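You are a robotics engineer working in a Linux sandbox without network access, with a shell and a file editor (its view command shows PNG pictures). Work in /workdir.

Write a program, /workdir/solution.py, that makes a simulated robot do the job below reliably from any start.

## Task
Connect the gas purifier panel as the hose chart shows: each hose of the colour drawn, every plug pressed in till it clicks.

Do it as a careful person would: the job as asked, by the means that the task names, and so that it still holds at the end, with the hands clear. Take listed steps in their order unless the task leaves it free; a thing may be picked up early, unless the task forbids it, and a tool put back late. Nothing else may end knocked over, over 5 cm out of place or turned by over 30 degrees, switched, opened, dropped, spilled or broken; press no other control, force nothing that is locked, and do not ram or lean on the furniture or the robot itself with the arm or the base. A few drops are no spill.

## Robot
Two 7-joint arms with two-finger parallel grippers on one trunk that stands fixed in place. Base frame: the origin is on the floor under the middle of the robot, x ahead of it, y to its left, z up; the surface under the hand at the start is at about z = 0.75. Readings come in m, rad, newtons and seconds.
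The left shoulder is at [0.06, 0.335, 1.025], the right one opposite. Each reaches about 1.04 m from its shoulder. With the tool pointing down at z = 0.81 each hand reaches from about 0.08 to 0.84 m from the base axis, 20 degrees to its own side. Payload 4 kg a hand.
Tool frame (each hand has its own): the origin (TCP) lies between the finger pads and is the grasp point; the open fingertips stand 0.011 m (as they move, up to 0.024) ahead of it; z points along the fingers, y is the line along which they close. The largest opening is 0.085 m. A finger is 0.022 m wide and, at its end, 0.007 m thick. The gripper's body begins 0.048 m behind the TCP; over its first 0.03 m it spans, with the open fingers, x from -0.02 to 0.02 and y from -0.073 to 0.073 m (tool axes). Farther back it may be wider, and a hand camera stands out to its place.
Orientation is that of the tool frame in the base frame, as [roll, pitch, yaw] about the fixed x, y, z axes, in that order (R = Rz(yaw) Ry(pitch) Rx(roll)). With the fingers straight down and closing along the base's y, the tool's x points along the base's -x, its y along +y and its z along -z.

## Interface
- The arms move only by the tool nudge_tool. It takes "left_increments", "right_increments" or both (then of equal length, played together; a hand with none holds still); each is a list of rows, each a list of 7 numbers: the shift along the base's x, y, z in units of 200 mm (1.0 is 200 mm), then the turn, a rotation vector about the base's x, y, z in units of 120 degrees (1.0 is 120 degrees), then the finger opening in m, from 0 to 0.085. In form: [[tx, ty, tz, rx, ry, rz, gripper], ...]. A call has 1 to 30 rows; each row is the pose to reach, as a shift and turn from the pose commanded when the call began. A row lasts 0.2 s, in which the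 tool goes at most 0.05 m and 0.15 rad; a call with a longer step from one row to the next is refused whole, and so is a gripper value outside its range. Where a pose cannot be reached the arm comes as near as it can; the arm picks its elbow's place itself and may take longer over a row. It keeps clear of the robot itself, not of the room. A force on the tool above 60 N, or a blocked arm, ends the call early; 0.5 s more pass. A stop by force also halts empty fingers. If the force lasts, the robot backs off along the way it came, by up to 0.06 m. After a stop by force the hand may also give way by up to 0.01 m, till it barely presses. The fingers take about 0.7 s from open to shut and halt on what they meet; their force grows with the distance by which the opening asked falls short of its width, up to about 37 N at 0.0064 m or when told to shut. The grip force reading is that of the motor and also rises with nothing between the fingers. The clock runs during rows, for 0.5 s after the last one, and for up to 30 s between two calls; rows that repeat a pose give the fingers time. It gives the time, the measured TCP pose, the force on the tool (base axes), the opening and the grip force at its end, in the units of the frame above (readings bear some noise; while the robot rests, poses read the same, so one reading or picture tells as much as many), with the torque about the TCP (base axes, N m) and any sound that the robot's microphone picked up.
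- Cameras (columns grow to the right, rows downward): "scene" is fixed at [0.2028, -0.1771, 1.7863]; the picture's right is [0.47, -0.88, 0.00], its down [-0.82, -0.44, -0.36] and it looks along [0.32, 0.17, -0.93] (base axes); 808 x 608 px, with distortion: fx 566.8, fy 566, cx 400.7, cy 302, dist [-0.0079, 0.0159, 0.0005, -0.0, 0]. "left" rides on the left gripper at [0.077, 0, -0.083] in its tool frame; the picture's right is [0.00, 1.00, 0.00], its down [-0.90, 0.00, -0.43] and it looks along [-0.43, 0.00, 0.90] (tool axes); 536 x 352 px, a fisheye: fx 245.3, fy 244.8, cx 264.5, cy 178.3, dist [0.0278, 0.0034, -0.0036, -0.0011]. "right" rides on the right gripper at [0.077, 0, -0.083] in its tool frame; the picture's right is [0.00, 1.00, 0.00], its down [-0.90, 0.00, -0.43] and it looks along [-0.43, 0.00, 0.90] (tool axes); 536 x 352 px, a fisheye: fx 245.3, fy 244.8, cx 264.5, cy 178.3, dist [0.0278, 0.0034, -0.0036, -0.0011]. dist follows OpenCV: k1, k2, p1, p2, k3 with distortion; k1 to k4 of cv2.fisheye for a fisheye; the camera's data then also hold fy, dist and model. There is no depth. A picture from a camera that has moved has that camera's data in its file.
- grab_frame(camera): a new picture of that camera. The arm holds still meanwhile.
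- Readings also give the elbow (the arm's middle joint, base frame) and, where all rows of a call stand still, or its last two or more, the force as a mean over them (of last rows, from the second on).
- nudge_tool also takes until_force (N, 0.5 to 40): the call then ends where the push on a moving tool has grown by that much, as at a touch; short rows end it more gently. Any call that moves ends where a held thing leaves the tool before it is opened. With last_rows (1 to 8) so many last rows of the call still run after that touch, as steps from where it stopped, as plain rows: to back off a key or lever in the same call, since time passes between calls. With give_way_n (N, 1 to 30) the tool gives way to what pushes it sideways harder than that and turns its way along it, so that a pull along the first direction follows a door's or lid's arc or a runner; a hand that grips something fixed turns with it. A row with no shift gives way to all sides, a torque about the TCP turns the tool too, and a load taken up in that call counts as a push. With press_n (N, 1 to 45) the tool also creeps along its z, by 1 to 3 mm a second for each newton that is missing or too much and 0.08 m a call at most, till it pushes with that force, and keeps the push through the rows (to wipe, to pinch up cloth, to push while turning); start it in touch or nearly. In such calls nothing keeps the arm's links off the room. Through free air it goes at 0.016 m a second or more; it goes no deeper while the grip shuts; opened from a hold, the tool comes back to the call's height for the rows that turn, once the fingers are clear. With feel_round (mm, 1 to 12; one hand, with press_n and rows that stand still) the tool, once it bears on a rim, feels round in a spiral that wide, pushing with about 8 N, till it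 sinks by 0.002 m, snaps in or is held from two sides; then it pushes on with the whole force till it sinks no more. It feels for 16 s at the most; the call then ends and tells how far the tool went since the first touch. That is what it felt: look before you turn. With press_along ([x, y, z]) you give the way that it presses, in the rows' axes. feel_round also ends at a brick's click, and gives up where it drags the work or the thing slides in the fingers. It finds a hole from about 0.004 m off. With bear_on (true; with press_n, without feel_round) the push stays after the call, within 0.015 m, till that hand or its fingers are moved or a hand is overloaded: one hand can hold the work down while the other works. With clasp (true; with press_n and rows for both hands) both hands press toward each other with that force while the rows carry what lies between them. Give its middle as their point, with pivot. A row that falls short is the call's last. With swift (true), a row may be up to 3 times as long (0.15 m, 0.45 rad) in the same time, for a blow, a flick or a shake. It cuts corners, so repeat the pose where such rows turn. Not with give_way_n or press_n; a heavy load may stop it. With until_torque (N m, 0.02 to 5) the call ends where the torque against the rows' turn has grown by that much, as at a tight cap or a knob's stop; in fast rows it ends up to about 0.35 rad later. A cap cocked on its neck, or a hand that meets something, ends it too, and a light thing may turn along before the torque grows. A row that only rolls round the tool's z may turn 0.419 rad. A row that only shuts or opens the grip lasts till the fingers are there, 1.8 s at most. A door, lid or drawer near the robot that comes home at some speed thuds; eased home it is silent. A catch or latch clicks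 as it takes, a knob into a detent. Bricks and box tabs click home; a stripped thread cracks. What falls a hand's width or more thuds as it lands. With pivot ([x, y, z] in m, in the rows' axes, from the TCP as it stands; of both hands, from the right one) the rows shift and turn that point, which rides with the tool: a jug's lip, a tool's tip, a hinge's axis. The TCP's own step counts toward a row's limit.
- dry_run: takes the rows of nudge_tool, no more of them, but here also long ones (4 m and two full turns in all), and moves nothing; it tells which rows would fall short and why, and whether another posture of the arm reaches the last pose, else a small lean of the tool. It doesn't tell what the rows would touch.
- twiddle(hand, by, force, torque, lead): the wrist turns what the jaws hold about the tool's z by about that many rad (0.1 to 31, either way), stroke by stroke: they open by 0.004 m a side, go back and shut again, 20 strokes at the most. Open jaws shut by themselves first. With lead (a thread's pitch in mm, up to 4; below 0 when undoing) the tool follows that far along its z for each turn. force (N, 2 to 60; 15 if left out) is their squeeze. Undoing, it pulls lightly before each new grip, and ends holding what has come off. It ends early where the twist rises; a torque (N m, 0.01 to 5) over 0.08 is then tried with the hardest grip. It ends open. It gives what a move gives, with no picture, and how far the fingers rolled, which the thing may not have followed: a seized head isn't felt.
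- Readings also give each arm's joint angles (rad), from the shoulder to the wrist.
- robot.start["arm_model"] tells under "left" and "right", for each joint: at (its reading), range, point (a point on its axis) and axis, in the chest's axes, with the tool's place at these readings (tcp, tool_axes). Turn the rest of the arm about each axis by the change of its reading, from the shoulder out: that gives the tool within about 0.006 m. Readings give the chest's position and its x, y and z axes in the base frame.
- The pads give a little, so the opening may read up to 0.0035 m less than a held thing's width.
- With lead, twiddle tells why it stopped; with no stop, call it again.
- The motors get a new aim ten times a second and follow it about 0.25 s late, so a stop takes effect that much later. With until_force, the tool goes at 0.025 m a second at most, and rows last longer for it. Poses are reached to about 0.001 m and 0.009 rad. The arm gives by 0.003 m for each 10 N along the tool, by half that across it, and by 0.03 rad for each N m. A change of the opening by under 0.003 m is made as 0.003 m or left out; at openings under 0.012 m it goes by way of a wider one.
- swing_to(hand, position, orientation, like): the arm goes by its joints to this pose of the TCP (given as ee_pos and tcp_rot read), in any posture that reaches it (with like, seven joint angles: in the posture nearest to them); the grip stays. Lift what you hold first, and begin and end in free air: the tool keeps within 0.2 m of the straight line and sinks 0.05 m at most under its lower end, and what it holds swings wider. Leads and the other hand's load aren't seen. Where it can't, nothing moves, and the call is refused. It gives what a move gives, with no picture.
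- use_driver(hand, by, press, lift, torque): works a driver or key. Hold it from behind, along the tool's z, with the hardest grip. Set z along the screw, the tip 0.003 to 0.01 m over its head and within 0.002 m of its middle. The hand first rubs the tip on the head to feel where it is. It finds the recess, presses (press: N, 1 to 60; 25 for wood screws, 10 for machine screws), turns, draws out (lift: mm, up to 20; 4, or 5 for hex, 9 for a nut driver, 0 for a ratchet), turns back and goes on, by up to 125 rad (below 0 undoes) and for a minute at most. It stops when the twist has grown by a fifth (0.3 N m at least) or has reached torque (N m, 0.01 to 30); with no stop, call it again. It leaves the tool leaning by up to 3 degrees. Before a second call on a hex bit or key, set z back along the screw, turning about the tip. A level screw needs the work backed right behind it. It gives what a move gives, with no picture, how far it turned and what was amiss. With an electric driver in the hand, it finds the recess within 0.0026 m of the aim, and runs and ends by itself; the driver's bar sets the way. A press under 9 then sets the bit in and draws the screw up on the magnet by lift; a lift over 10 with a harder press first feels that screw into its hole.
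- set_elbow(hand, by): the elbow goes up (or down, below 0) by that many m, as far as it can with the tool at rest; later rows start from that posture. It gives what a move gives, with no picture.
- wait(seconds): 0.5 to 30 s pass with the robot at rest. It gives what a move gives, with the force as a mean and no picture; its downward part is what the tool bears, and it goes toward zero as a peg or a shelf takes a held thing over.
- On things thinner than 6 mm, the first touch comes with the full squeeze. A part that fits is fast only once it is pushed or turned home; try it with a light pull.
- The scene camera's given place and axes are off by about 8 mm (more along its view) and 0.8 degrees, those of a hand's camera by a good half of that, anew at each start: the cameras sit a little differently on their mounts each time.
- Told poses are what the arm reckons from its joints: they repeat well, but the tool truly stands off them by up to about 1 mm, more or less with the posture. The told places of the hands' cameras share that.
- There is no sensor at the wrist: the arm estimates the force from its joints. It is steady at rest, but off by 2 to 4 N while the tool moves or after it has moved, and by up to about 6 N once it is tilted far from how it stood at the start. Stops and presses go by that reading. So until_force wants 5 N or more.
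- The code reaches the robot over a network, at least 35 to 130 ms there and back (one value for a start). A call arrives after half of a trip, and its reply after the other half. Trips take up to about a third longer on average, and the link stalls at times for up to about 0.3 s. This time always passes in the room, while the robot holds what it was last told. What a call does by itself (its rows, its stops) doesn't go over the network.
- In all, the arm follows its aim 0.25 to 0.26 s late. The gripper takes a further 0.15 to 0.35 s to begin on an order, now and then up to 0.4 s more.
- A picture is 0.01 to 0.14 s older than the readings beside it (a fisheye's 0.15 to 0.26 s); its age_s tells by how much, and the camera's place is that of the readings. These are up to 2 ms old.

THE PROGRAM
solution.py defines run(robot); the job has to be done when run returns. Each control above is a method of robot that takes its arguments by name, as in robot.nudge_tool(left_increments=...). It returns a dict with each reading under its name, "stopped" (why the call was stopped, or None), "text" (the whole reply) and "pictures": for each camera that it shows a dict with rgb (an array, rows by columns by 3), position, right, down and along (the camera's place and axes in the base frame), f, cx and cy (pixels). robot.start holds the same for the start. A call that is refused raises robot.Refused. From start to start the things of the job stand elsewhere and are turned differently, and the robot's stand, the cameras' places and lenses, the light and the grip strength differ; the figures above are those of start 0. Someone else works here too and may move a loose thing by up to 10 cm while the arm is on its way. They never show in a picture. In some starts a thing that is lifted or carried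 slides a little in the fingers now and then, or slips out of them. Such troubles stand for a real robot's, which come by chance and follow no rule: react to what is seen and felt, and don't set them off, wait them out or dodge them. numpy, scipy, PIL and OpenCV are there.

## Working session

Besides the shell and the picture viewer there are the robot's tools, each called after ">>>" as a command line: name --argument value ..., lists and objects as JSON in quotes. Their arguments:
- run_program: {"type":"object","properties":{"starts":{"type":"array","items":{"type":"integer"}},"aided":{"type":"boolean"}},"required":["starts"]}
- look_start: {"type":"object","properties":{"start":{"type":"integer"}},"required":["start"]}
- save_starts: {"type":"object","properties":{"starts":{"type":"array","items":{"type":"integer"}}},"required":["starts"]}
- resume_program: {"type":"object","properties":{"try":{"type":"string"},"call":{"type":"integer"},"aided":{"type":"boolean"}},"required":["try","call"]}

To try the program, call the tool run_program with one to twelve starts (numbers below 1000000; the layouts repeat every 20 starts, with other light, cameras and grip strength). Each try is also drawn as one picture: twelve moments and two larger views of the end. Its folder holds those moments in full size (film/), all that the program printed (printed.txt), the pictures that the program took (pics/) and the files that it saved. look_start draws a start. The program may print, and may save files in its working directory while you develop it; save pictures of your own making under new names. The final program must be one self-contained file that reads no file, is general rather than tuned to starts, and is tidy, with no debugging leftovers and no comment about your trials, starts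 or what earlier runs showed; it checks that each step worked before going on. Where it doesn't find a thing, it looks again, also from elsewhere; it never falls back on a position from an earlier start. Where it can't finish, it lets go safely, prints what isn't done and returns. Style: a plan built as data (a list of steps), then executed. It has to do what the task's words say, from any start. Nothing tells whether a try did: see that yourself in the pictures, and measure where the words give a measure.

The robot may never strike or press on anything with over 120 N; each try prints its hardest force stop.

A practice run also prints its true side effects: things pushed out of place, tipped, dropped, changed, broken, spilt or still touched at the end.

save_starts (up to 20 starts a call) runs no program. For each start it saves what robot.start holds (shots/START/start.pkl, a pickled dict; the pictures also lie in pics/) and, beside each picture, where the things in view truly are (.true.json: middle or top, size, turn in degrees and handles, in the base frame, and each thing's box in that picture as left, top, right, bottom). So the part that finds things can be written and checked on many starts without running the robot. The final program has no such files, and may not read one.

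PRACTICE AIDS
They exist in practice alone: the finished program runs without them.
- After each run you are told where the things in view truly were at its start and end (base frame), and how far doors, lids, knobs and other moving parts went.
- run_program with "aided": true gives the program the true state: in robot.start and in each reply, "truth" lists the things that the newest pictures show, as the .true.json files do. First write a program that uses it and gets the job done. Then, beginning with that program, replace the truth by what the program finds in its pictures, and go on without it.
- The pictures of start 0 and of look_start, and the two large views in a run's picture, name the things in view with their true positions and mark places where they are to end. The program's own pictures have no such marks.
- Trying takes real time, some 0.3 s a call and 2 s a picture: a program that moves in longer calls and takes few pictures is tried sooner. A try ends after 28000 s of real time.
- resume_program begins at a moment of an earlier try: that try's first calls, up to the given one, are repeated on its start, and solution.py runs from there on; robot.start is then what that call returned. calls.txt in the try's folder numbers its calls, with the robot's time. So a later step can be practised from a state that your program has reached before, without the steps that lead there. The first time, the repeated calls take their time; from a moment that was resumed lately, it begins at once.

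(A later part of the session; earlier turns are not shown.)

```bash
cd /workdir && cat src/d_job.py
```

```text
# ---------------------------------------------------------------- the job

class Job:
    GRIP_AT = np.array([0.002, 0.0, 0.02])      # where a caught plug's middle lies in the tool frame
    PRESS = 26                                  # N
    TROUBLES = 10                               # how many are put up with for one hose
    ASKEW = "held, but not fit for plugging in"
    # Ways to catch a plug, tried in turn, since a bent hose may be in the hand's way: the azimuth of the hand that
    # holds the hose, and the angle between the plug and the fingers that catch it.
    CATCHES = [(115, 35), (115, 43), (170, 40), (65, 40)]
    # Poses for looking with both hands: ahead of the robot, aside of the panel, height, azimuth and tilt.
    TABLE_LOOKS = [(0.45, 0.22, 0.99, 180, 0), (0.68, 0.24, 0.98, 180, 0), (0.55, 0.36, 0.98, 180, 0),
                   (0.38, 0.11, 0.99, 180, 0), (0.60, 0.11, 0.99, 180, 0)]

    def __init__(self, robot):
        self.rig = Rig(robot)
        self.panel = self.station = None
        self.lying = {colour: [] for colour in COLOURS}
        self.held = dict.fromkeys(HANDS)
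        self.seated = {}
        self.missed = 0

    def socket(self, name):
        return on_panel(self.panel, SOCKETS[name])

    # ---- moving about

    def holds(self, hand):
        return 0.010 < self.rig.width(hand) < 0.0185

    def holding(self):
        """The hands that still hold a plug."""
        for hand in HANDS:
            if not self.holds(hand):
                self.held[hand] = None
        return [hand for hand in HANDS if self.held[hand] is not None]

    def go(self, *legs, **options):
        """Move the hands. It is a trouble if they lose a plug on the way or do not arrive."""
        before = self.holding()
        arrived = self.rig.move(*legs, **options)
        if self.holding() != before:
            raise Trouble("a plug slipped out of the fingers")
        if not arrived:
            raise Trouble(f"a hand did not get to its place ({self.rig.reading['stopped'] or 'out of reach'})")

    def rest_pose(self, hand):
        return np.array([0.44, self.panel[1] + SIDE[hand] * 0.22, 1.02]), lean(SIDE[hand] * 150, 20), 0.05

    def rise(self, tethered):
        """Take the hands up from whatever they are near, but no higher than a hose that is plugged in allows."""
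        holding, leg = self.holding(), {}
        for hand in HANDS:
            position, rot = self.rig.pose(hand)
            height = 0.98 if holding != [hand] else 0.89 if tethered else 1.14
            if position[2] < height - 0.01:
                leg[hand] = (position + 0.02 * rot[:, 0] * [1, 1, 0] + (height - position[2]) * UP, None, None)
        if leg:
            self.rig.move(leg, step=0.025)

    def untwist(self):
        for hand in HANDS:
            if not self.holds(hand) and self.rig.twisted(hand):
                note("untwist", hand, self.rig.reading[hand + "_joint angles"])
                self.rig.move({hand: self.rest_pose(hand)})
                if self.rig.twisted(hand):
                    self.rig.swing(hand, *self.rest_pose(hand)[:2])

    # ---- looking round

    def look_from(self, ahead, aside, height, azimuth, tilt):
        self.go({hand: (np.array([ahead, self.panel[1] + side * aside, height]), lean(side * azimuth, tilt), 0.085)
                 for hand, side in SIDE.items()}, rest=2)
        return [self.rig.look(hand) for hand in HANDS]

    def take_posture(self):
        """Bring the wrists round so that the hand cameras ride on the robot's side and look ahead."""
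        for hand, side in SIDE.items():
            places = np.array([(0.44, 0.27, 1.03), (0.50, 0.33, 1.08), (0.40, 0.36, 1.10)]) * [1, side, 1]
            if not any(self.rig.swing(hand, place, lean(180, 0)) for place in places):
                raise Trouble(f"the {hand} arm does not get into its working posture")

    def survey(self):
        """Find the panel, calibrate the cameras on its sockets and find the hoses."""
        rig = self.rig
        for closer in (0.0, 0.03, -0.03):
            self.panel = np.zeros(4)
            views = self.look_from(0.48 + closer, 0.13 - closer / 2, 0.99 - closer, 180, 0)
            self.panel, fit = find_panel(views)
            note("panel", self.panel, fit)
            if fit < 0.3:
                continue
            views += self.look_from(*self.TABLE_LOOKS[0]) + self.look_from(*self.TABLE_LOOKS[1])
            views += self.look_from(self.panel[0], 0.12, 0.93, 105, 30)
            views += self.look_from(self.panel[0] + 0.01, 0.12, 0.90, 175, 28)
            found = calibrate(views, self.panel)
            if found is not None:
                break
        else:
            raise Trouble("the panel is not to be seen")
        self.panel, rig.mount = found
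        views = [view.mounted(rig.mount[view.hand]) for view in views]
        for hand in HANDS:
            rig.white[hand] = white_of([view for view in views if view.hand == hand], self.panel)
        for view in views:
            view.rgb = view.rgb / rig.white[view.hand]
        for colour in COLOURS:
            self.lying[colour] = self.choices(views[:6], colour)
            note("choices", colour, [plug.place.round(3).tolist() for plug in self.lying[colour]])
        self.station = np.array([0.43, 0.5 * self.panel[1], 0.93])

    def loose_plugs(self, view, colour, radius):
        """The plugs of a colour that lie on the table or the panel in a view, each with how awkward it is to take."""
        found = []
        for level in (0.0, PANEL_HEIGHT):
            for plug in lying_plugs(view, colour, TABLE_Z + level + PLUG_RADIUS, radius):
                ahead, aside = place = panel_place(self.panel, plug.place)
                gap = np.linalg.norm(np.maximum(abs(place) - PANEL_HALF, 0))
                sight = unit(plug.place - view.position)
                seated = [self.socket(name) + PLUG_HALF * UP - plug.place for name in self.seated]
                if (gap < 0.005) != (level > 0) or any(np.linalg.norm(np.cross(sight, way)) < 0.014 for way in seated):
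                    continue
                by_panel = 0.8 + (abs(aside) < 0.08) if level else 15 * max(0.0, 0.055 - gap)
                by_chart = 2 * max(0.0, 0.29 - abs(aside)) if ahead > 0.09 else 0.0
                found.append((crowding(view, plug) + by_panel + by_chart - plug.place[0], plug))
        return found

    def choices(self, views, colour):
        """The loose plugs of a colour that two views agree on, the one to take first in front."""
        found = [(np.linalg.norm(plug.place - view.position), cost, plug)
                 for view in views for cost, plug in self.loose_plugs(view, colour, 0.24)
                 if any(confirms(other, colour, plug) for other in views if other is not view)]
        chosen = []
        for _, cost, plug in sorted(found, key=lambda item: item[0]):
            if all(np.linalg.norm(plug.place - other.place) > 0.012 for _, other in chosen):
                chosen.append((cost, plug))
        return [plug for _, plug in sorted(chosen, key=lambda item: item[0])]

    def search(self, colour):
        """Look over the table again, from one place after another, till a loose plug of the colour shows."""
        views = self.look_from(*self.TABLE_LOOKS[0])
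        for pose in self.TABLE_LOOKS[1:]:
            views += self.look_from(*pose)
            self.lying[colour] = self.choices(views, colour)
            if self.lying[colour]:
                return
        raise Trouble(f"no loose {colour} hose is in sight")

    def inspect(self):
        """Look at the panel: a socket that shows as free is not connected, whatever was heard."""
        self.untwist()
        views = self.look_from(self.panel[0] - 0.04, 0.13, 0.98, 180, 0)
        for name, colour in list(self.seated.items()):
            socket = self.socket(name)
            if any(find_socket(view, socket, 0.002) is not None
                   and view.sample(view.tint(colour), socket[None])[0] < 0.3 for view in views):
                print(f"the plug has come out of {name}")
                del self.seated[name]

    # ---- taking a hose off the table

    def pick_pose(self, hand, plug, above, opening=None):
        azimuth = np.degrees(np.arctan2(plug.axis[1], plug.axis[0])) + 180 * (plug.axis[0] > 0)
        for tilt in range(0, 31, 3):
            rot = lean(azimuth, tilt)
            position = plug.place - 0.018 * rot[:, 2]
            position[2] = plug.place[2] - 0.005 - 0.023 * rot[2, 2] - 0.011 * rot[2, 0]
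            if self.rig.arms[hand].reaches(position + 0.08 * UP, rot):
                break
        return position + above * UP, rot, opening

    def forget(self, colour, plug, within):
        self.lying[colour] = [other for other in self.lying[colour]
                              if np.linalg.norm(other.place - plug.place) > within]

    def fetch(self, colour):
        """Take a hose of the colour by one plug, and lift it till it hangs free."""
        rig = self.rig
        if not self.lying[colour]:
            self.search(colour)
        seen = self.lying[colour].pop(0)
        hand = "left" if seen.place[1] > 0.5 * self.panel[1] else "right"
        self.go({hand: self.pick_pose(hand, seen, 0.2, 0.05), OTHER[hand]: self.rest_pose(OTHER[hand])},
                {hand: self.pick_pose(hand, seen, 0.09)}, rest=2)
        near = [(cost + 5 * apart, plug) for cost, plug in self.loose_plugs(rig.look(hand), colour, 0.12)
                for apart in [np.linalg.norm(plug.place - seen.place)]
                if apart < (0.035 if plug.match[0] > 0.9 else 0.012)]
        if not near:
            self.lying[colour] = []
            raise Trouble(f"the {colour} plug is no longer where it was")
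        plug = min(near, key=lambda item: item[0])[1]
        note("lying", plug)
        self.go({hand: self.pick_pose(hand, plug, 0.06, 0.023)}, {hand: self.pick_pose(hand, plug, 0.035)}, step=0.02)
        rig.move({hand: self.pick_pose(hand, plug, 0)}, step=0.005, until_force=12)
        if rig.pose(hand)[0][2] > self.pick_pose(hand, plug, 0.008)[0][2]:
            rig.grip(hand, 0.05)
            raise Trouble(f"something is in the way of the fingers at the {colour} plug")
        rig.grip(hand, 0)
        if not self.holds(hand):
            rig.grip(hand, 0.03)
            raise Trouble(f"the fingers missed the {colour} plug")
        self.held[hand] = self.ASKEW
        self.forget(colour, plug, 0.055)
        top = np.array([np.clip(plug.place[0] + 0.02, 0.42, 0.72), plug.place[1], 1.13])
        front = np.array([self.station[0], plug.place[1], 1.175])
        self.go({hand: self.pick_pose(hand, plug, 0.12)}, {hand: (top, lean(SIDE[hand] * 165, 28), None)},
                {hand: (front, lean(SIDE[hand] * 130, 25), None)}, step=0.035)

    def put_down(self, tethered):
        """Lay down what the hands hold, and take them away from it."""
        holding = self.holding()
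        if not holding:
            return
        if tethered:
            low = {hand: (np.r_[self.rig.pose(hand)[0][:2], 0.85], None, None) for hand in holding}
        else:
            free = np.array([max(0.33, self.panel[0] - 0.19), self.station[1], 0.80])
            low = {hand: (free + [0, SIDE[hand] * 0.08, 0], lean(SIDE[hand] * 90, 20), None) for hand in holding}
            self.rig.move({hand: (np.r_[position[:2], self.rig.pose(hand)[0][2]], rot, None)
                           for hand, (position, rot, _) in low.items()})
        self.rig.move(low, step=0.02, until_force=15)
        for hand in holding:
            self.rig.grip(hand, 0.05)
        self.rise(tethered)

    # ---- getting both plugs upright into the hands

    def hang_pose(self, hand, azimuth=115):
        aside, above = (0.074, 0.245) if self.held[hand] is self.ASKEW else (0.051, 0.215)
        position = self.station + aside * heading(SIDE[hand] * (azimuth - 5)) + above * UP
        return position, lean(SIDE[hand] * azimuth, 28), None

    def watch_pose(self, hand, aside, above=0.05):
        return self.station + [0.13, SIDE[hand] * aside, above], lean(SIDE[hand] * 88, 40), 0.05

    def catch_pose(self, hand, plug, tilt, back):
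        for azimuth in (100, 90, 80, 70, 60):
            rot = lean(SIDE[hand] * azimuth, tilt, plug.axis)
            position = plug.place - rot @ self.GRIP_AT
            out = unit(rot[:, 0] - plug.axis * (rot[:, 0] @ plug.axis))
            if self.rig.arms[hand].reaches(position + 0.12 * out, rot):
                break
        return position + back * out, rot, None

    def watch(self, colour, hand, azimuth):
        """Let the hose come to rest in the other hand. Gives two views and the plug that hangs in them."""
        rig, holder = self.rig, OTHER[hand]
        self.go({holder: self.hang_pose(holder, azimuth), hand: self.watch_pose(hand, 0.14)},
                {hand: self.watch_pose(hand, 0.035)})
        for _ in range(3):
            rig.wait(5.5)
            views = [rig.look(holder), rig.look(hand)]
            plug = hanging_plug(views, colour, rig.pose(holder)[0])
            if plug is None:
                self.go({hand: self.watch_pose(hand, 0.14, 0.09)}, rest=2)
                views[0] = rig.look(hand)
                plug = hanging_plug(views, colour, rig.pose(holder)[0])
            if plug is not None and np.linalg.norm(plug.place - self.station) < 0.045:
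                return views, plug
            shift = 0.02 * UP if plug is None else self.station - plug.place
            self.go({holder: (rig.pose(holder)[0] + shift, None, None), hand: self.watch_pose(hand, 0.035)})
        self.put_down(False)
        raise Trouble(f"no {colour} plug is to be seen hanging")

    def catch(self, colour, hand):
        """Take the plug that hangs from the other hand, so that its pin points out of the fingers."""
        rig = self.rig
        azimuth, tilt = self.CATCHES[(self.missed + FORCE_WAY) % len(self.CATCHES)]
        self.missed += 1
        views, plug = self.watch(colour, hand, azimuth)
        note("hanging", plug)
        if not 0.3 < -SIDE[hand] * self.catch_pose(hand, plug, tilt, 0)[1][1, 2] < 0.93:
            raise Trouble(f"the {colour} plug hangs aslant")
        self.go({hand: self.watch_pose(hand, 0.13)}, {hand: self.catch_pose(hand, plug, tilt, 0.12)})
        rig.ease(hand)
        try:
            self.go({hand: self.catch_pose(hand, plug, tilt, 0.045)}, rest=2)
            plug = refit_plug(views + [rig.look(hand)], colour, plug)
            note("hanging2", plug)
            if plug.match[-1] < 0.6 or plug.match.mean() < 0.65:
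                raise Trouble(f"the {colour} plug does not hang still")
            self.go({hand: self.catch_pose(hand, plug, tilt, 0)}, step=0.02, rest=2)
            self.close_on(colour, hand, plug)
        except Trouble:
            rig.move({hand: self.catch_pose(hand, plug, tilt, 0.12)})
            raise
        self.missed = 0

    def close_on(self, colour, hand, plug):
        """Shut the fingers on a hanging plug if both cameras show it between them."""
        rig = self.rig
        position, rot = rig.pose(hand)
        between = fit_plug([rig.look(hand), rig.look(OTHER[hand])], colour, plug.place, plug.axis,
                           [0.005] * 3 + [0.02] * 3)
        note("between", between, None, 1000 * rot.T @ (between.place - plug.place))
        if between.match[0] < 0.6 or np.linalg.norm(between.place - plug.place) > 0.004:
            raise Trouble(f"the {colour} plug gave way to the hand")
        rig.grip(hand, 0)
        held = Plug(rot.T @ (plug.place - position) * [1, 0, 1], unit(rot.T @ plug.axis * [1, 0, 1]), None)
        note("held", held, hand)
        note("after", fit_plug([rig.look(hand), rig.look(OTHER[hand])], colour, plug.place, plug.axis,
                               [0.005] * 3 + [0.02] * 3))
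        if not self.holds(hand) or not abs(self.slide(colour, hand, held)) < 0.003:
            rig.grip(hand, 0.05)
            raise Trouble(f"the fingers did not close well on the {colour} plug")
        self.held[hand] = held

    def slide(self, colour, hand, held):
        """How far the plug in the fingers sits out of its place, toward its pin; infinite if it is turned."""
        view, (position, rot) = self.rig.look(hand), self.rig.pose(hand)
        place, axis = position + rot @ held.place, rot @ held.axis
        sight = unit(place - view.position)
        across = unit(axis - sight * (axis @ sight))
        plug = fit_plug([view], colour, place, axis, [0.005, 0.001, 0.006, 0.02, 0.02, 0.02],
                        np.column_stack([sight, np.cross(across, sight), across]))
        slide = (plug.place - place) @ across / (axis @ across)
        note("slide", held, hand, f"slide {1000 * slide:.1f} far {1000 * (plug.place - place) @ sight:.1f}"
             f" match {plug.match[0]:.2f}")
        return slide if plug.match[0] > 0.5 else np.inf

    def let_hang(self, hand):
        """Let go of a plug, so that it hangs from the other hand."""
        side = SIDE[hand]
        low = self.station + [0, side * 0.09, 0.06]
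        self.go({OTHER[hand]: self.hang_pose(OTHER[hand]), hand: (low, lean(side * 105, 30), None)})
        self.rig.grip(hand, 0.05)
        self.go({hand: (low + [-0.01, side * 0.07, 0.02], None, None)})

    # ---- plugging in

    def plug_pose(self, hand, socket, above, plug=None):
        """The pose that sets the held plug upright, its tip so far above a socket, the camera over free room."""
        plug = plug or self.held[hand]
        ahead, aside = SOCKETS[socket]
        azimuth = SIDE[hand] * (180 if aside * SIDE[hand] < 0 else 105 if ahead == 0 else 140)
        rot = lean(azimuth + np.degrees(self.panel[3]), np.degrees(np.arctan2(plug.axis[0], plug.axis[2])))
        return self.socket(socket) + above * UP - rot @ (plug.place + PLUG_TIP * plug.axis), rot, None

    def beside(self, hand, socket, above):
        """For a hand that holds the other end: out of the way of the work at a socket, with the hose slack."""
        if self.held[hand] is None:
            return {}
        return {hand: (self.socket(socket) + [0, SIDE[hand] * 0.16, above], lean(SIDE[hand] * 110, 35), None)}

    def plug_in(self, colour, hand, socket):
        """Press the held plug into a socket till it clicks, and let go of it."""
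        other = OTHER[hand]
        self.go({hand: self.plug_pose(hand, socket, 0.06 if self.held[other] is None else 0.11),
                 **self.beside(other, socket, 0.17)})
        self.rig.ease(hand)
        for spiral in (7, 11):
            self.go({hand: self.plug_pose(hand, socket, 0.014), **self.beside(other, socket, 0.09)}, step=0.03, rest=2)
            held = self.held[hand]
            slide = self.slide(colour, hand, held)
            if not -0.004 < slide < 0.007:
                break
            if abs(slide) > 0.002:
                self.held[hand] = held._replace(place=held.place + slide * held.axis)
            self.go({hand: self.plug_pose(hand, socket, 0.002)})
            if self.press_home(hand, socket, spiral):
                self.seated[socket] = colour
                self.let_go(hand, socket)
                return
            self.go({hand: self.plug_pose(hand, socket, 0.035)}, step=0.015)
        self.held[hand] = self.ASKEW
        raise Trouble(f"the plug did not click into {socket}")

    def press_home(self, hand, socket, spiral):
        """Feel for the socket and press; rock a plug that sticks halfway. True if it clicked."""
        rig = self.rig
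        rig.press(hand, self.PRESS, feel_round=spiral)
        for degrees in (-5, 10, 5, -15, -4):
            position, rot = rig.pose(hand)
            depth = self.plug_pose(hand, socket, 0)[0][2] - position[2]
            note("pressed", round(1000 * depth, 1), rig.reading.get("heard"))
            if rig.heard("snap") or not 0.004 < depth < 0.016 or not self.holds(hand):
                break
            rig.press(hand, self.PRESS, rot[:, 1] * np.radians(degrees), pivot=list(self.socket(socket) - position))
        return rig.heard("snap")

    def let_go(self, hand, socket):
        """Open the fingers and back away, so that the hose slips out between them."""
        self.rig.grip(hand, 0.028)
        self.held[hand] = None
        position, rot = self.rig.pose(hand)
        position += rot[:, 1] * (rot[:, 1] @ (self.socket(socket) - position))
        out = unit(rot[:, 0] * [1, 1, 0])
        self.go({hand: (position + 0.025 * out + 0.012 * UP, None, None)},
                {hand: (position + 0.06 * out + 0.07 * UP, None, None)}, step=0.02)
        self.go({hand: (position + [-0.08, SIDE[hand] * 0.10, 0.16], None, None)})

    def unplug(self, hand, socket):
        """Pull a plug out again, so that the hose can be taken up afresh."""
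        tilt = np.radians(35)
        plug = Plug(self.GRIP_AT, np.array([np.sin(tilt), 0, np.cos(tilt)]), None)
        position, rot, _ = self.plug_pose(hand, socket, PLUG_HALF - PLUG_TIP, plug)
        out = unit(rot[:, 0] * [1, 1, 0])
        self.go({hand: (position + 0.07 * out + 0.15 * UP, rot, 0.025), **self.beside(OTHER[hand], socket, 0.09)})
        self.rig.ease(hand)
        self.go({hand: (position + 0.06 * out + 0.07 * UP, rot, None)},
                {hand: (position + 0.025 * out + 0.012 * UP, rot, None)}, step=0.02)
        self.go({hand: (position, rot, None)}, step=0.005, until_force=15)
        self.rig.grip(hand, 0)
        if not self.holds(hand):
            self.rig.grip(hand, 0.025)
            raise Trouble(f"the fingers missed the plug in {socket}")
        self.held[hand] = plug
        del self.seated[socket]
        self.rig.move({hand: (position + 0.05 * UP, None, None)}, step=0.01)
        self.rise(False)

    # ---- one hose

    def advance(self, colour, ends):
        """Do next what the state of the hands and the hose calls for."""
        self.untwist()
        holding = self.holding()
        askew = [hand for hand in holding if self.held[hand] is self.ASKEW]
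        seated = [hand for hand in HANDS if ends[hand] in self.seated]
        if seated and holding and not askew:
            self.plug_in(colour, holding[0], ends[holding[0]])
        elif seated:
            self.unplug(seated[0], ends[seated[0]])
        elif not holding:
            self.fetch(colour)
        elif len(holding) == 1:
            self.catch(colour, OTHER[holding[0]])
        elif askew:
            self.let_hang(askew[0])
        else:
            first = min(HANDS, key=lambda hand: abs(SOCKETS[ends[hand]][1]))
            self.plug_in(colour, first, ends[first])

    def connect(self, colour, *sockets):
        """Join two sockets by a hose of the colour, unless they are joined."""
        ends = dict(zip(HANDS, sorted(sockets, key=lambda name: -SOCKETS[name][1])))
        troubles = 0
        while self.open_ends(sockets) and troubles < self.TROUBLES:
            checkpoint(self)
            try:
                self.advance(colour, ends)
            except (Trouble, self.rig.robot.Refused) as trouble:
                print(f"{sockets[0]} to {sockets[1]}: {trouble}")
                troubles += 1
                self.rise(len(self.open_ends(sockets)) == 1)
        self.put_down(len(self.open_ends(sockets)) == 1)

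    def open_ends(self, sockets):
        return [name for name in sockets if name not in self.seated]

    def park(self):
        self.go({hand: self.rest_pose(hand) for hand in HANDS})


# The hose chart, from the far sockets to the near ones, so that the hands never reach over hoses that are plugged in.
CHART = [
    ("brown", "OXYGEN OUT", "CARRIER"),
    ("brown", "OXYGEN IN", "MOISTURE OUT"),
    ("brown", "HELIUM", "MOISTURE IN"),
    ("blue", "AIR", "DUST IN"),
    ("blue", "DUST OUT", "FLAME"),
    ("red", "CARBON OUT", "FUEL"),
    ("red", "HYDROGEN", "CARBON IN"),
]
ROUND = [(Job.connect, *hose) for hose in CHART] + [(Job.inspect,)]
# The second round only makes up for what the first has left open.
PLAN = [(Job.take_posture,), (Job.survey,)] + ROUND + ROUND + [(Job.park,)]


def run(robot):
    job = Job(robot)
    try:
        for step, *arguments in PLAN:
            step(job, *arguments)
    except (Trouble, robot.Refused) as trouble:
        print(f"giving up: {trouble}")
    for colour, *sockets in CHART:
        if job.open_ends(sockets):
            print(f"not done: the {colour} hose from {sockets[0]} to {sockets[1]}")
```

```bash
cd /workdir && cat src/b_view.py src/c_plug.py
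```

```text
# ---------------------------------------------------------------- pictures

class View:
    """A picture of a hand's fisheye camera, with that camera's place."""

    def __init__(self, picture, hand, white=1.0):
        self.hand = hand
        self.rgb = (np.asarray(picture["rgb"]) / white).astype(np.float32)
        self.grey = self.rgb.mean(2)
        self.position = np.array(picture["position"], float)
        left, _, right = np.linalg.svd(np.column_stack([picture["right"], picture["down"], picture["along"]]))
        self.axes = left @ right
        self.focal = np.array([picture["f"], picture.get("fy", picture["f"])])
        self.centre = np.array([picture["cx"], picture["cy"]])
        self.lens = np.r_[np.array(picture["dist"], float)[3::-1], 1]

    def mounted(self, error):
        """The same view with the camera shifted and turned by the error of its mount."""
        view = copy.copy(self)
        view.position = self.position + self.axes @ error[:3]
        view.axes = self.axes @ turn(error[3:])
        return view

    def project(self, points):
        local = (np.asarray(points, float) - self.position) @ self.axes
        radius = np.hypot(local[..., 0], local[..., 1]) + 1e-12
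        angle = np.minimum(np.arctan2(radius, local[..., 2]), 1.45)
        scale = angle * np.polyval(self.lens, angle * angle) / radius
        return local[..., :2] * scale[..., None] * self.focal + self.centre

    def sample(self, image, points):
        return sample(image, self.project(points))

    def pixels_per_metre(self, points):
        return self.focal[0] / np.linalg.norm(points - self.position, axis=-1)

    def chroma(self, colour):
        """How far each pixel is from grey toward the colour, and how bright it is in that colour."""
        red, green, blue = np.moveaxis(cv2.GaussianBlur(self.rgb, (0, 0), 0.6), 2, 0)
        strong, middle, weak = (blue, green, red) if colour == "blue" else (red, green, blue)
        low, high, _ = COLOURS[colour]
        hue = (middle - weak) / np.maximum(strong - weak, 1)
        gate = np.clip(np.minimum(hue - low, high - hue) / 0.08 + 0.5, 0, 1)
        return gate * np.maximum(strong - middle, 0), strong

    def tint(self, colour):
        """1 where the picture has a plug's colour, 0 where it has not."""
        chroma, bright = self.chroma(colour)
        return np.clip(chroma / (bright + 12) / COLOURS[colour][2] * 1.6 - 0.3, 0, 1)


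def sample(image, pixels):
    flat = np.asarray(pixels, np.float32).reshape(-1, 2)
    width = min(len(flat), 4096)
    padded = np.pad(flat, ((0, -len(flat) % width), (0, 0))).reshape(-1, width, 2)
    values = cv2.remap(image, padded, None, cv2.INTER_LINEAR)
    return values.reshape((-1,) + image.shape[2:])[:len(flat)].reshape(np.shape(pixels)[:-1] + image.shape[2:])


def level_grid(x_range, y_range, z, step):
    x, y = np.meshgrid(np.arange(*x_range, step), np.arange(*y_range, step), indexing="ij")
    return np.stack([x, y, np.full_like(x, z)], -1)


def socket_pattern(step):
    """A socket from above: a dark hole within a dark ring."""
    half = int(0.012 / step)
    radius = np.hypot(*np.mgrid[-half:half + 1, -half:half + 1]) * step
    hole = np.clip((0.0035 - radius) / step + 0.5, 0, 1)
    ring = np.clip((0.0013 - abs(radius - 0.009)) / step + 0.5, 0, 1)
    return cv2.GaussianBlur((1 - hole - 0.75 * ring).astype(np.float32), (0, 0), 0.0006 / step)


def find_panel(views):
    """The panel's rough pose, from where the layout of its sockets fits best, and how well it fits (0 to 1)."""
    step, z = 0.001, TABLE_Z + PANEL_HEIGHT
    grid, pattern = level_grid((0.25, 0.95), (-0.45, 0.5), z, step), socket_pattern(step)
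    noise = np.random.default_rng(0).normal(size=grid.shape[:2]).astype(np.float32)
    score = np.max([cv2.matchTemplate(view.sample(view.grey, grid) + noise, pattern, cv2.TM_CCOEFF_NORMED)
                    for view in views], 0)
    score = cv2.dilate(np.pad(np.clip(score, 0, 1) ** 2, len(pattern) // 2), np.ones((9, 9)))
    score = cv2.GaussianBlur(score, (0, 0), 2)[::2, ::2]
    best = (0, None)
    for yaw in np.radians(np.arange(-30, 31, 1.0)):
        offsets = np.round(on_panel([0, 0, 0, yaw], LAYOUT)[:, :2] / (2 * step)).astype(int)
        total = sum(np.roll(score, -offset, (0, 1)) for offset in offsets) / len(offsets)
        i, j = np.unravel_index(total.argmax(), total.shape)
        if total[i, j] > best[0]:
            best = (total[i, j], np.r_[grid[2 * i, 2 * j], yaw])
    return best[1], best[0]


def find_socket(view, place, within):
    """The free socket that the view shows near a place, as a point at that height, or None."""
    step = 0.0004
    pattern = socket_pattern(step)
    reach = int(within / step)
    half = (reach + len(pattern) // 2) * step
    patch = view.sample(view.grey, place + level_grid((-half, half + step / 2), (-half, half + step / 2), 0, step))
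    score = cv2.matchTemplate(patch, pattern, cv2.TM_CCOEFF_NORMED)
    i, j = np.unravel_index(score.argmax(), score.shape)
    if score[i, j] < 0.72 or min(i, j) == 0 or max(i, j) == 2 * reach:
        return None
    fine = [0.5 * (a - c) / (a - 2 * b + c) for a, b, c in (score[i - 1:i + 2, j], score[i, j - 1:j + 2])]
    return place + step * np.array([i - reach + fine[0], j - reach + fine[1], 0])


def calibrate(views, panel):
    """The panel's pose and both cameras' mount errors, fitted to the sockets seen; None if too few agree."""
    def mounted(values):
        return [view.mounted(values[4:10] if view.hand == "left" else values[10:]) for view in views]

    def misfit(values):
        sockets = on_panel(values[:4], LAYOUT)
        pixels = np.array([view.project(sockets) for view in mounted(values)])
        return np.r_[(pixels[which, socket] - found).ravel() / 0.3, (values[2] - panel[2]) / 0.0003,
                     values[4:] / np.tile([0.004] * 3 + [0.008] * 3, 2)]

    values = np.r_[panel, np.zeros(12)]
    for within in (0.015, 0.006):
        seen = [(i, k, view.project(point)) for i, view in enumerate(mounted(values))
                for k, place in enumerate(on_panel(values[:4], LAYOUT))
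                for point in [find_socket(view, place, within)] if point is not None]
        if len(seen) < 12:
            return None
        which, socket, found = (np.array(column) for column in zip(*seen))
        fit = least_squares(misfit, values, loss="soft_l1", x_scale=0.001)
        values = fit.x
    good = np.linalg.norm(fit.fun[:2 * len(seen)].reshape(-1, 2), axis=1) < 4
    if any(sum(views[i].hand == hand for i in which[good]) < 10 for hand in HANDS):
        return None
    return values[:4], {"left": values[4:10], "right": values[10:]}


def white_of(views, panel):
    """The colour cast of a camera, from the grey top of the panel."""
    spots = on_panel(panel, [(a, b) for a in np.linspace(-0.1, 0.1, 9) for b in (-0.172, -0.11, 0.11, 0.172)])
    seen = np.concatenate([view.sample(view.rgb, spots) for view in views])
    seen = seen[seen.min(1) > 0.5 * np.percentile(seen, 90)]
    return np.median(seen / seen[:, 1:2], 0)


# ---------------------------------------------------------------- plugs

Plug = namedtuple("Plug", "place axis match")


def outline(view, place, axis):
    """Points of a plug's coloured outline in a view, and the outline's outward normals in the picture."""
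    sight = view.position - place
    along = sight @ axis
    facing = sight - along * axis
    edge = np.arccos(min(PLUG_RADIUS / np.linalg.norm(facing), 0.9))
    u, v = unit(facing), np.cross(axis, unit(facing))
    points, tangents = [], []
    for sign in (1, -1):
        for level in np.linspace(-0.8, 0.8, 12) * PLUG_HALF:
            points.append(level * axis + PLUG_RADIUS * (u * np.cos(edge) + v * sign * np.sin(edge)))
            tangents.append(axis)
        face_seen = sign * along > PLUG_HALF
        spread = np.linspace(-0.65, 0.65, 12)
        for angle in np.pi + spread[abs(spread) > 0.35] * (np.pi - edge) if face_seen else spread * edge:
            points.append(sign * PLUG_HALF * axis + PLUG_RADIUS * (u * np.cos(angle) + v * np.sin(angle)))
            tangents.append(v * np.cos(angle) - u * np.sin(angle))
    points = place + np.array(points)
    pixels = view.project(points)
    normals = (view.project(points + 1e-4 * np.array(tangents)) - pixels)[:, ::-1] * [1, -1]
    normals /= np.linalg.norm(normals, axis=1, keepdims=True) + 1e-12
    return points, pixels, normals * np.sign(np.sum(normals * (pixels - view.project(place)), 1))[:, None]


def edge_offsets(chroma, pixels, normals, reach):
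    """How far along each normal the colour ends, in pixels, and how sharply."""
    steps = np.arange(-reach - 1, reach + 1.01, 0.25)
    profile = sample(chroma, pixels[:, None] + steps[:, None] * normals[:, None])
    fall, steps = profile[:, :-6] - profile[:, 6:], steps[3:-3]
    peak = (fall * np.exp(-0.5 * (steps / reach) ** 2)).argmax(1)
    weight = np.maximum(fall, 0) ** 2 * (abs(steps - steps[peak][:, None]) <= 1) + 1e-9
    return (weight * steps).sum(1) / weight.sum(1), fall[np.arange(len(fall)), peak]


def fit_plug(views, colour, place, axis, slack, frame=np.eye(3)):
    """Fit a plug to its outline in some views. Slack is how far it may shift (m) and turn (rad) in the frame."""
    chromas = [view.chroma(colour)[0] for view in views]
    total, slack = np.zeros(6), np.array(slack)
    for reach in (0.005, 0.004, 0.003, 0.002, 0.002, 0.0015, 0.0015, 0.0015):
        rows, targets, matches = [np.diag(1 / slack)], [-total / slack], []
        for view, chroma in zip(views, chromas):
            points, pixels, normals = outline(view, place, axis)
            pixel_reach = max(2.0, reach * view.pixels_per_metre(place))
            offsets, sharp = edge_offsets(chroma, pixels, normals, pixel_reach)
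            sure = np.clip(sharp / max(0.5 * np.median(sharp), 4), 0, 1)
            weight = sure / np.sqrt(1 + (offsets / (0.35 * pixel_reach)) ** 2) / 0.6
            motions = [*frame.T, *(np.cross(way, points - place) for way in frame.T)]
            slopes = [np.sum((view.project(points + 1e-4 * motion) - pixels) * normals, 1) / 1e-4 for motion in motions]
            rows.append(np.transpose(slopes) * weight[:, None])
            targets.append(offsets * weight)
            matches.append(np.mean((sure > 0.6) & (abs(offsets) < 1.2)))
        change = np.linalg.lstsq(np.vstack(rows), np.concatenate(targets), rcond=None)[0]
        total += change
        place, axis = place + frame @ change[:3], turn(frame @ change[3:]) @ axis
    return Plug(place, axis, np.array(matches))


def refit_plug(views, colour, plug):
    """Fit a hanging plug again with one more view, which may show it leaning otherwise than the first ones did."""
    sight = unit(plug.place - views[-1].position)
    fits = [fit_plug(views, colour, plug.place, turn(sight * angle) @ plug.axis, [0.005] * 3 + [0.2] * 3)
            for angle in (0, -0.25, 0.25, -0.5, 0.5)]
    return max(fits, key=lambda fit: fit.match.sum() + fit.match[-1])


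def lying_plugs(view, colour, z, radius):
    """The plugs of a colour that lie flat at about a height, in front of a camera that looks down."""
    step = 0.001
    x, y = view.position[:2] + view.axes[:2, 2] * (view.position[2] - z)
    grid = level_grid((x - radius, x + radius), (y - radius, y + radius), z, step)
    tint = view.sample(view.tint(colour), grid)
    offsets = np.moveaxis(np.mgrid[-20:21, -20:21], 0, 2) * step
    yaws, scores = np.arange(-90, 90, 15), []
    for yaw in yaws:
        along, across = abs(offsets @ heading(yaw)[:2]), abs(offsets @ heading(yaw + 90)[:2])
        body = (along < PLUG_HALF - 0.001) & (across < PLUG_RADIUS - 0.001)
        margin = (along < PLUG_HALF + 0.006) & (across < PLUG_RADIUS + 0.006)
        margin &= (along > PLUG_HALF + 0.002) | (across > PLUG_RADIUS + 0.002)
        scores.append(cv2.filter2D(tint, -1, body / body.sum() - margin / margin.sum()))
    best = np.max(scores, 0)
    plugs = []
    for i, j in np.argwhere((best > 0.5) & (best == cv2.dilate(best, np.ones((15, 15))))):
        axis = heading(yaws[np.argmax([score[i, j] for score in scores])])
        plug = fit_plug([view], colour, grid[i, j], axis, [0.005, 0.005, 0.0003, 0.01, 0.01, 0.3])
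        red, _, blue = view.sample(view.rgb, plug.place[None])[0]
        if plug.match[0] > 0.6 and (colour != "brown" or blue > 0.3 * red):
            plugs.append(plug)
    return plugs


def confirms(view, colour, plug):
    """Whether a view shows a plug where another has: what is only printed on the chart fails this."""
    if view.sample(view.chroma(colour)[0], plug.place[None])[0] < 5:
        return False
    return fit_plug([view], colour, plug.place, plug.axis, [0.001] * 3 + [0.03] * 3).match[0] > 0.7


def crowding(view, plug):
    """How much of the room that the fingers need on both sides of a lying plug is taken (0 to about 1)."""
    side = np.cross(UP, plug.axis)
    along, across = np.meshgrid(np.arange(-0.016, 0.017, 0.002), np.arange(0.011, 0.046, 0.001))
    room = np.array([plug.place + along[..., None] * plug.axis + sign * across[..., None] * side for sign in (1, -1)])
    grey = view.sample(view.grey, room)
    coloured = np.max([view.sample(view.tint(colour), room) for colour in COLOURS], 0)
    dark = grey < 0.45 * np.percentile(grey, 80)
    return np.mean(6 * coloured * (across < 0.027) + 3 * dark * (coloured < 0.1))


def hanging_plug(views, colour, below):
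    """The plug that hangs on its hose below a point, from two or more views, or None."""
    step = 0.003
    grid = np.moveaxis(np.mgrid[-0.11:0.11:step, -0.14:0.14:step, -HOSE_LENGTH - 0.05:-0.15:step], 0, 3) + below
    score = np.ones(grid.shape[:3], np.float32)
    for view in views:
        tint = view.tint(colour)
        size = PLUG_RADIUS * view.pixels_per_metre(grid)
        pixels = view.project(grid)
        blob = np.zeros_like(score)
        for radius in 3.5 * 1.3 ** np.arange(7):
            chosen = abs(np.log(size / radius)) <= np.log(1.3) / 2
            if chosen.any():
                spots = cv2.GaussianBlur(tint, (0, 0), 0.6 * radius) - 0.7 * cv2.GaussianBlur(tint, (0, 0), 2 * radius)
                blob[chosen] = sample(spots, pixels[chosen])
        score *= np.maximum(blob, 0)
    plugs = []
    for _ in range(4):
        peak = np.unravel_index(score.argmax(), score.shape)
        if score[peak] < 0.25 ** len(views):
            break
        plugs.append(fit_plug(views, colour, grid[peak], -UP, [0.01] * 3 + [0.3] * 3))
        score[np.linalg.norm(grid - grid[peak], axis=-1) < 0.02] = 0
    plug = max(plugs, key=lambda plug: plug.match.sum(), default=None)
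    return plug if plug is not None and plug.match.min() > 0.45 and plug.match.mean() > 0.6 else None
```

```bash
cd /workdir && cat src/rec.py src/dev.py; cat names.py; cat presses.py; cat post.py; ls runs | tail -30
```

```text
# ================= development harness (not part of the final program)
import pickle, time, os, traceback
LOG=[]
def log(*a):
    if not LOG: LOG.append(open('trace.txt','w',buffering=1))
    LOG[0].write(' '.join(map(str,a))+'\n')
class Recorder:
    def __init__(s,robot):
        s._r=robot; s.Refused=robot.Refused; s.start=robot.start; s.n=0; s.truth=robot.start.get('truth'); s.t0=time.time(); s.last=robot.start
        s.f=open('log.pkl','wb'); pickle.dump(('start',{},robot.start),s.f)
    def __getattr__(s,name):
        def call(**kw):
            t=time.time()
            try: r=getattr(s._r,name)(**kw)
            except s.Refused as e:
                log(f'      [refused {name}: {e}]'); raise
            s.n+=1; pickle.dump((name,kw,r),s.f); s.f.flush()
            if r.get('truth'): s.truth=r['truth']
            if 't' in r: s.last=r
            extra=[l for l in r['text'].split('\n') if not l.startswith(('t:','left_','right_','chest','left joints','right joints'))] if name!='grab_frame' else kw['camera']
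            hs=[h for h in ('left','right') if h+'_increments' in kw or kw.get('hand')==h]
            log(f"      [{s.n} {name} t={r.get('t','')} real={time.time()-s.t0:.0f}(+{time.time()-t:.1f})",*[f"{h[0]}:{np.round(r[h+'_ee_pos'],3).tolist()} w={r[h+'_width']} F={r[h+'_contact_force']}" for h in hs],extra or '',']')
            return r
        return call
REC=[]; STEP=[0]
def _true(place):
    T=[t for t in (REC[0].truth or []) if 'plug' in t['name']]
    if not T: return None
    t=min(T,key=lambda t:np.linalg.norm(t['centre']-place))
    return t if np.linalg.norm(t['centre']-place)<0.03 else None
def note(tag,*a):
    r3=lambda v,k=3:np.round(v,k).tolist()
    if a and isinstance(a[0],Plug):
        pl=a[0]; extra=''
        if len(a)>1 and a[1]:
            p,R=REC[1].rig.pose(a[1]); extra=f'inhand {r3(pl.place*1000,1)} {np.degrees(np.arctan2(pl.axis[0],pl.axis[2])):.1f}'; pl=Plug(p+R@pl.place,R@pl.axis,pl.match)
        t=_true(pl.place); e=''
        if t:
            y,ti=np.radians([t['yaw'],t['tilt']]); h=np.array([-np.sin(y),np.cos(y),0])
            c=[s*h*np.sin(ti)-UP*np.cos(ti) for s in(1,-1)]; ang=min(np.degrees(np.arccos(min(1,abs(x@pl.axis)))) for x in c)
            e=f"ERR {r3((pl.place+0.002*pl.axis-t['centre'])*1000,1)} ang {ang:.1f} truetilt {t['tilt']}"
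        log('  ##',tag,r3(pl.place),f'tilt {np.degrees(np.arccos(-pl.axis[2])):.1f}',None if pl.match is None else r3(pl.match,2),extra,e,*[r3(x,1) if isinstance(x,np.ndarray) else x for x in a[2:]])
    else: log('  ##',tag,*a)
def checkpoint(job):
    n=REC[0].n+REC[0].base; rig=job.rig; rb=rig.robot; rig.robot=None
    pickle.dump((STEP[0],{k:(v if k!='rig' else {a:(b if a!='arms' else {h:x.__dict__ for h,x in b.items()}) for a,b in v.__dict__.items() if a!='reading'}) for k,v in _plain(job.__dict__).items()}),open(f'state_{n}.pkl','wb')); rig.robot=rb
    log('== checkpoint',n,'step',STEP[0],{h:(v if v is None else 'askew' if v is Job.ASKEW else 'along') for h,v in job.held.items()},len(job.seated),[np.round(rig.reading[h+'_joint angles'],1).tolist() for h in HANDS])
def _plain(x):
    if isinstance(x,Plug): return ('PLUG',*x)
    if isinstance(x,dict): return {k:_plain(v) for k,v in x.items()}
    if isinstance(x,list): return [_plain(v) for v in x]
    return x
def _rich(x):
    if isinstance(x,tuple) and len(x) and isinstance(x[0],str) and x[0]=='PLUG': return Plug(*x[1:])
    if isinstance(x,str) and x==Job.ASKEW: return Job.ASKEW
    if isinstance(x,dict): return {k:_rich(v) for k,v in x.items()}
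    if isinstance(x,list): return [_rich(v) for v in x]
    return x
_print=print
def print(*a): _print(*a); log('  !!',*a)
def run(robot):
    rec=Recorder(robot); rec.base=0; first=0
    if RESUME:
        first,d=pickle.load(open(f'/workdir/runs/{RESUME[0]}/state_{RESUME[1]}.pkl','rb')); rec.base=RESUME[1]
        rec.start=dict(robot.start,arm_model=pickle.load(open('/workdir/shots/0/start.pkl','rb'))['arm_model'])
        job=Job(rec); r=d.pop('rig'); arms=r.pop('arms'); r.pop('robot'); job.rig.__dict__.update(r); job.__dict__.update(_rich(d))
        for h in HANDS: job.rig.arms[h].__dict__.update(arms[h])
    else: job=Job(rec)
    REC[:]=[rec,job]
    if EXPERIMENT: return EXPERIMENT(job)
    for i,(step,*arguments) in enumerate(PLAN):
        if i<first or (STOP and STOP<=i<len(PLAN)-1): continue
        if CYCLE and i>1: globals()['FORCE_WAY']=(i+int(job.panel[0]*1000))%4; log('== way',FORCE_WAY)
        STEP[0]=i; log('==== step',i,step.__name__,arguments)
        step(job,*arguments)
    job.rig.look('left'); job.rig.look('right')
    _print('open',job.open_ends(SOCKETS),'real',round(time.time()-rec.t0))
"""poor man's pyflakes: undefined globals and unknown self./rig. attributes"""
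import ast,sys,builtins,symtable,re
src=open(sys.argv[1] if len(sys.argv)>1 else 'solution.py').read()
t=symtable.symtable(src,'s','exec'); G={s.get_name() for s in t.get_symbols() if s.is_assigned() or s.is_imported() or s.is_namespace()}
used=set()
def walk(t):
    for s in t.get_symbols():
        if s.is_global() and s.is_referenced():
            used.add(s.get_name())
            if s.get_name() not in G and not hasattr(builtins,s.get_name()): print('undefined',s.get_name(),'in',t.get_name())
        if t.get_type()=='function' and s.is_local() and s.is_assigned() and not s.is_referenced() and s.get_name()!='_' and not any(s.get_name() in c.get_identifiers() for c in t.get_children()): print('unused local',s.get_name(),t.get_name())
    for c in t.get_children(): walk(c)
walk(t)
print('unused globals',G-used)
tree=ast.parse(src); C={}
for c in tree.body:
    if isinstance(c,ast.ClassDef):
        C[c.name]={n.name for n in c.body if isinstance(n,ast.FunctionDef)}|{x.id for n in c.body if isinstance(n,ast.Assign) for x in n.targets}|{n.attr for n in ast.walk(c) if isinstance(n,ast.Attribute) and isinstance(n.ctx,ast.Store)}
for c in tree.body:
    if isinstance(c,ast.ClassDef):
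        for n in ast.walk(c):
            if isinstance(n,ast.Attribute):
                b=ast.unparse(n.value)
                if b=='self' and n.attr not in C[c.name]: print('no attr',c.name,n.attr)
                if b in('rig','self.rig') and n.attr not in C['Rig']: print('no attr Rig',n.attr)
for k,v in C.items():
    for a in v:
        if a!='__init__' and len(re.findall(r'\b'+a+r'\b',src))<2: print('unused',k,a)
import re,sys,glob
for pat in sys.argv[1:]:
  for f in sorted(glob.glob(f'runs/{pat}*/trace.txt')):
    out=[];n=0
    for l in open(f):
        m=re.match(r' +\[(\d+) ',l)
        if m: n=m[1]
        if l.startswith('==== step') and 'connect' in l: step=l.split('[')[1].strip()[:-1].replace("'",'')
        if '## slide' in l: sl=l; new=True
        if '## pressed' in l:
            if new:
                e=re.search(r'ERR (\[[^\]]*\]) ang ([\d.]+)',sl)
                out.append([f[5:-10],n,step,re.search(r'inhand \[[^\]]*\] (\S+)',sl)[1],e[0] if e else '',re.search(r'slide \S+ far',sl)[0][:-4],':']); new=False
            out[-1].append(l.split()[2]+('*' if 'snap' in l else ''))
    print(f,len(out),'tilts',[o[3][:2] for o in out])
    for o in out:
        if len(o)>8 or '*' not in o[-1]: print('   ',*o[1:])
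from off import *
def swivel(arm,q):
    at,tool,pts,ax=arm.forward(np.array(q)); line=unit(pts[5]-arm.shoulder); e=pts[3]-arm.shoulder; e=unit(e-line*(e@line)); u=unit(UP-line*line[2])
    return np.degrees(np.arctan2(np.cross(u,e)@(-line*arm.side),u@e))
if __name__=='__main__':
    lg=loadlog('runs/'+sys.argv[1]); st=lg[0][2]
    if 'arm_model' not in st: st=pickle.load(open('shots/0/start.pkl','rb'))
    arms={h:Arm(h,st) for h in HANDS}; t0=0
    for i,(n,k,r) in enumerate(lg):
        if n!='nudge_tool' or not int(sys.argv[2])<=i<=int(sys.argv[3]): continue
        s=''
        for h in HANDS:
            if h+'_increments' in k:
                q=r[h+'_joint angles']; R=Rotation.from_euler('xyz',r[h+'_tcp_rot']).as_matrix()
                s+=f" {h[0]} {np.round(r[h+'_ee_pos'],2)} az{np.degrees(np.arctan2(R[1,0],R[0,0])):.0f} ln{np.degrees(np.arccos(-R[2,2])):.0f} sw{swivel(arms[h],q):.0f} q{np.round(q,1).tolist()}"
        print(i,len(k.get('left_increments') or k.get('right_increments')),s)
    print(arms['left'].range.T)
017_start12
017_start13
017_start14
017_start15
017_start2
017_start3
017_start4
017_start5
017_start9
018_start0
018_start2
018_start3
018_start6
019_start0
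019_start2
019_start3
019_start6
020_start0
021_start0
021_start2
021_start3
021_start6
022_start0
022_start3
022_start6
022_start7
023_start14
023_start3
023_start6
023_start7
```

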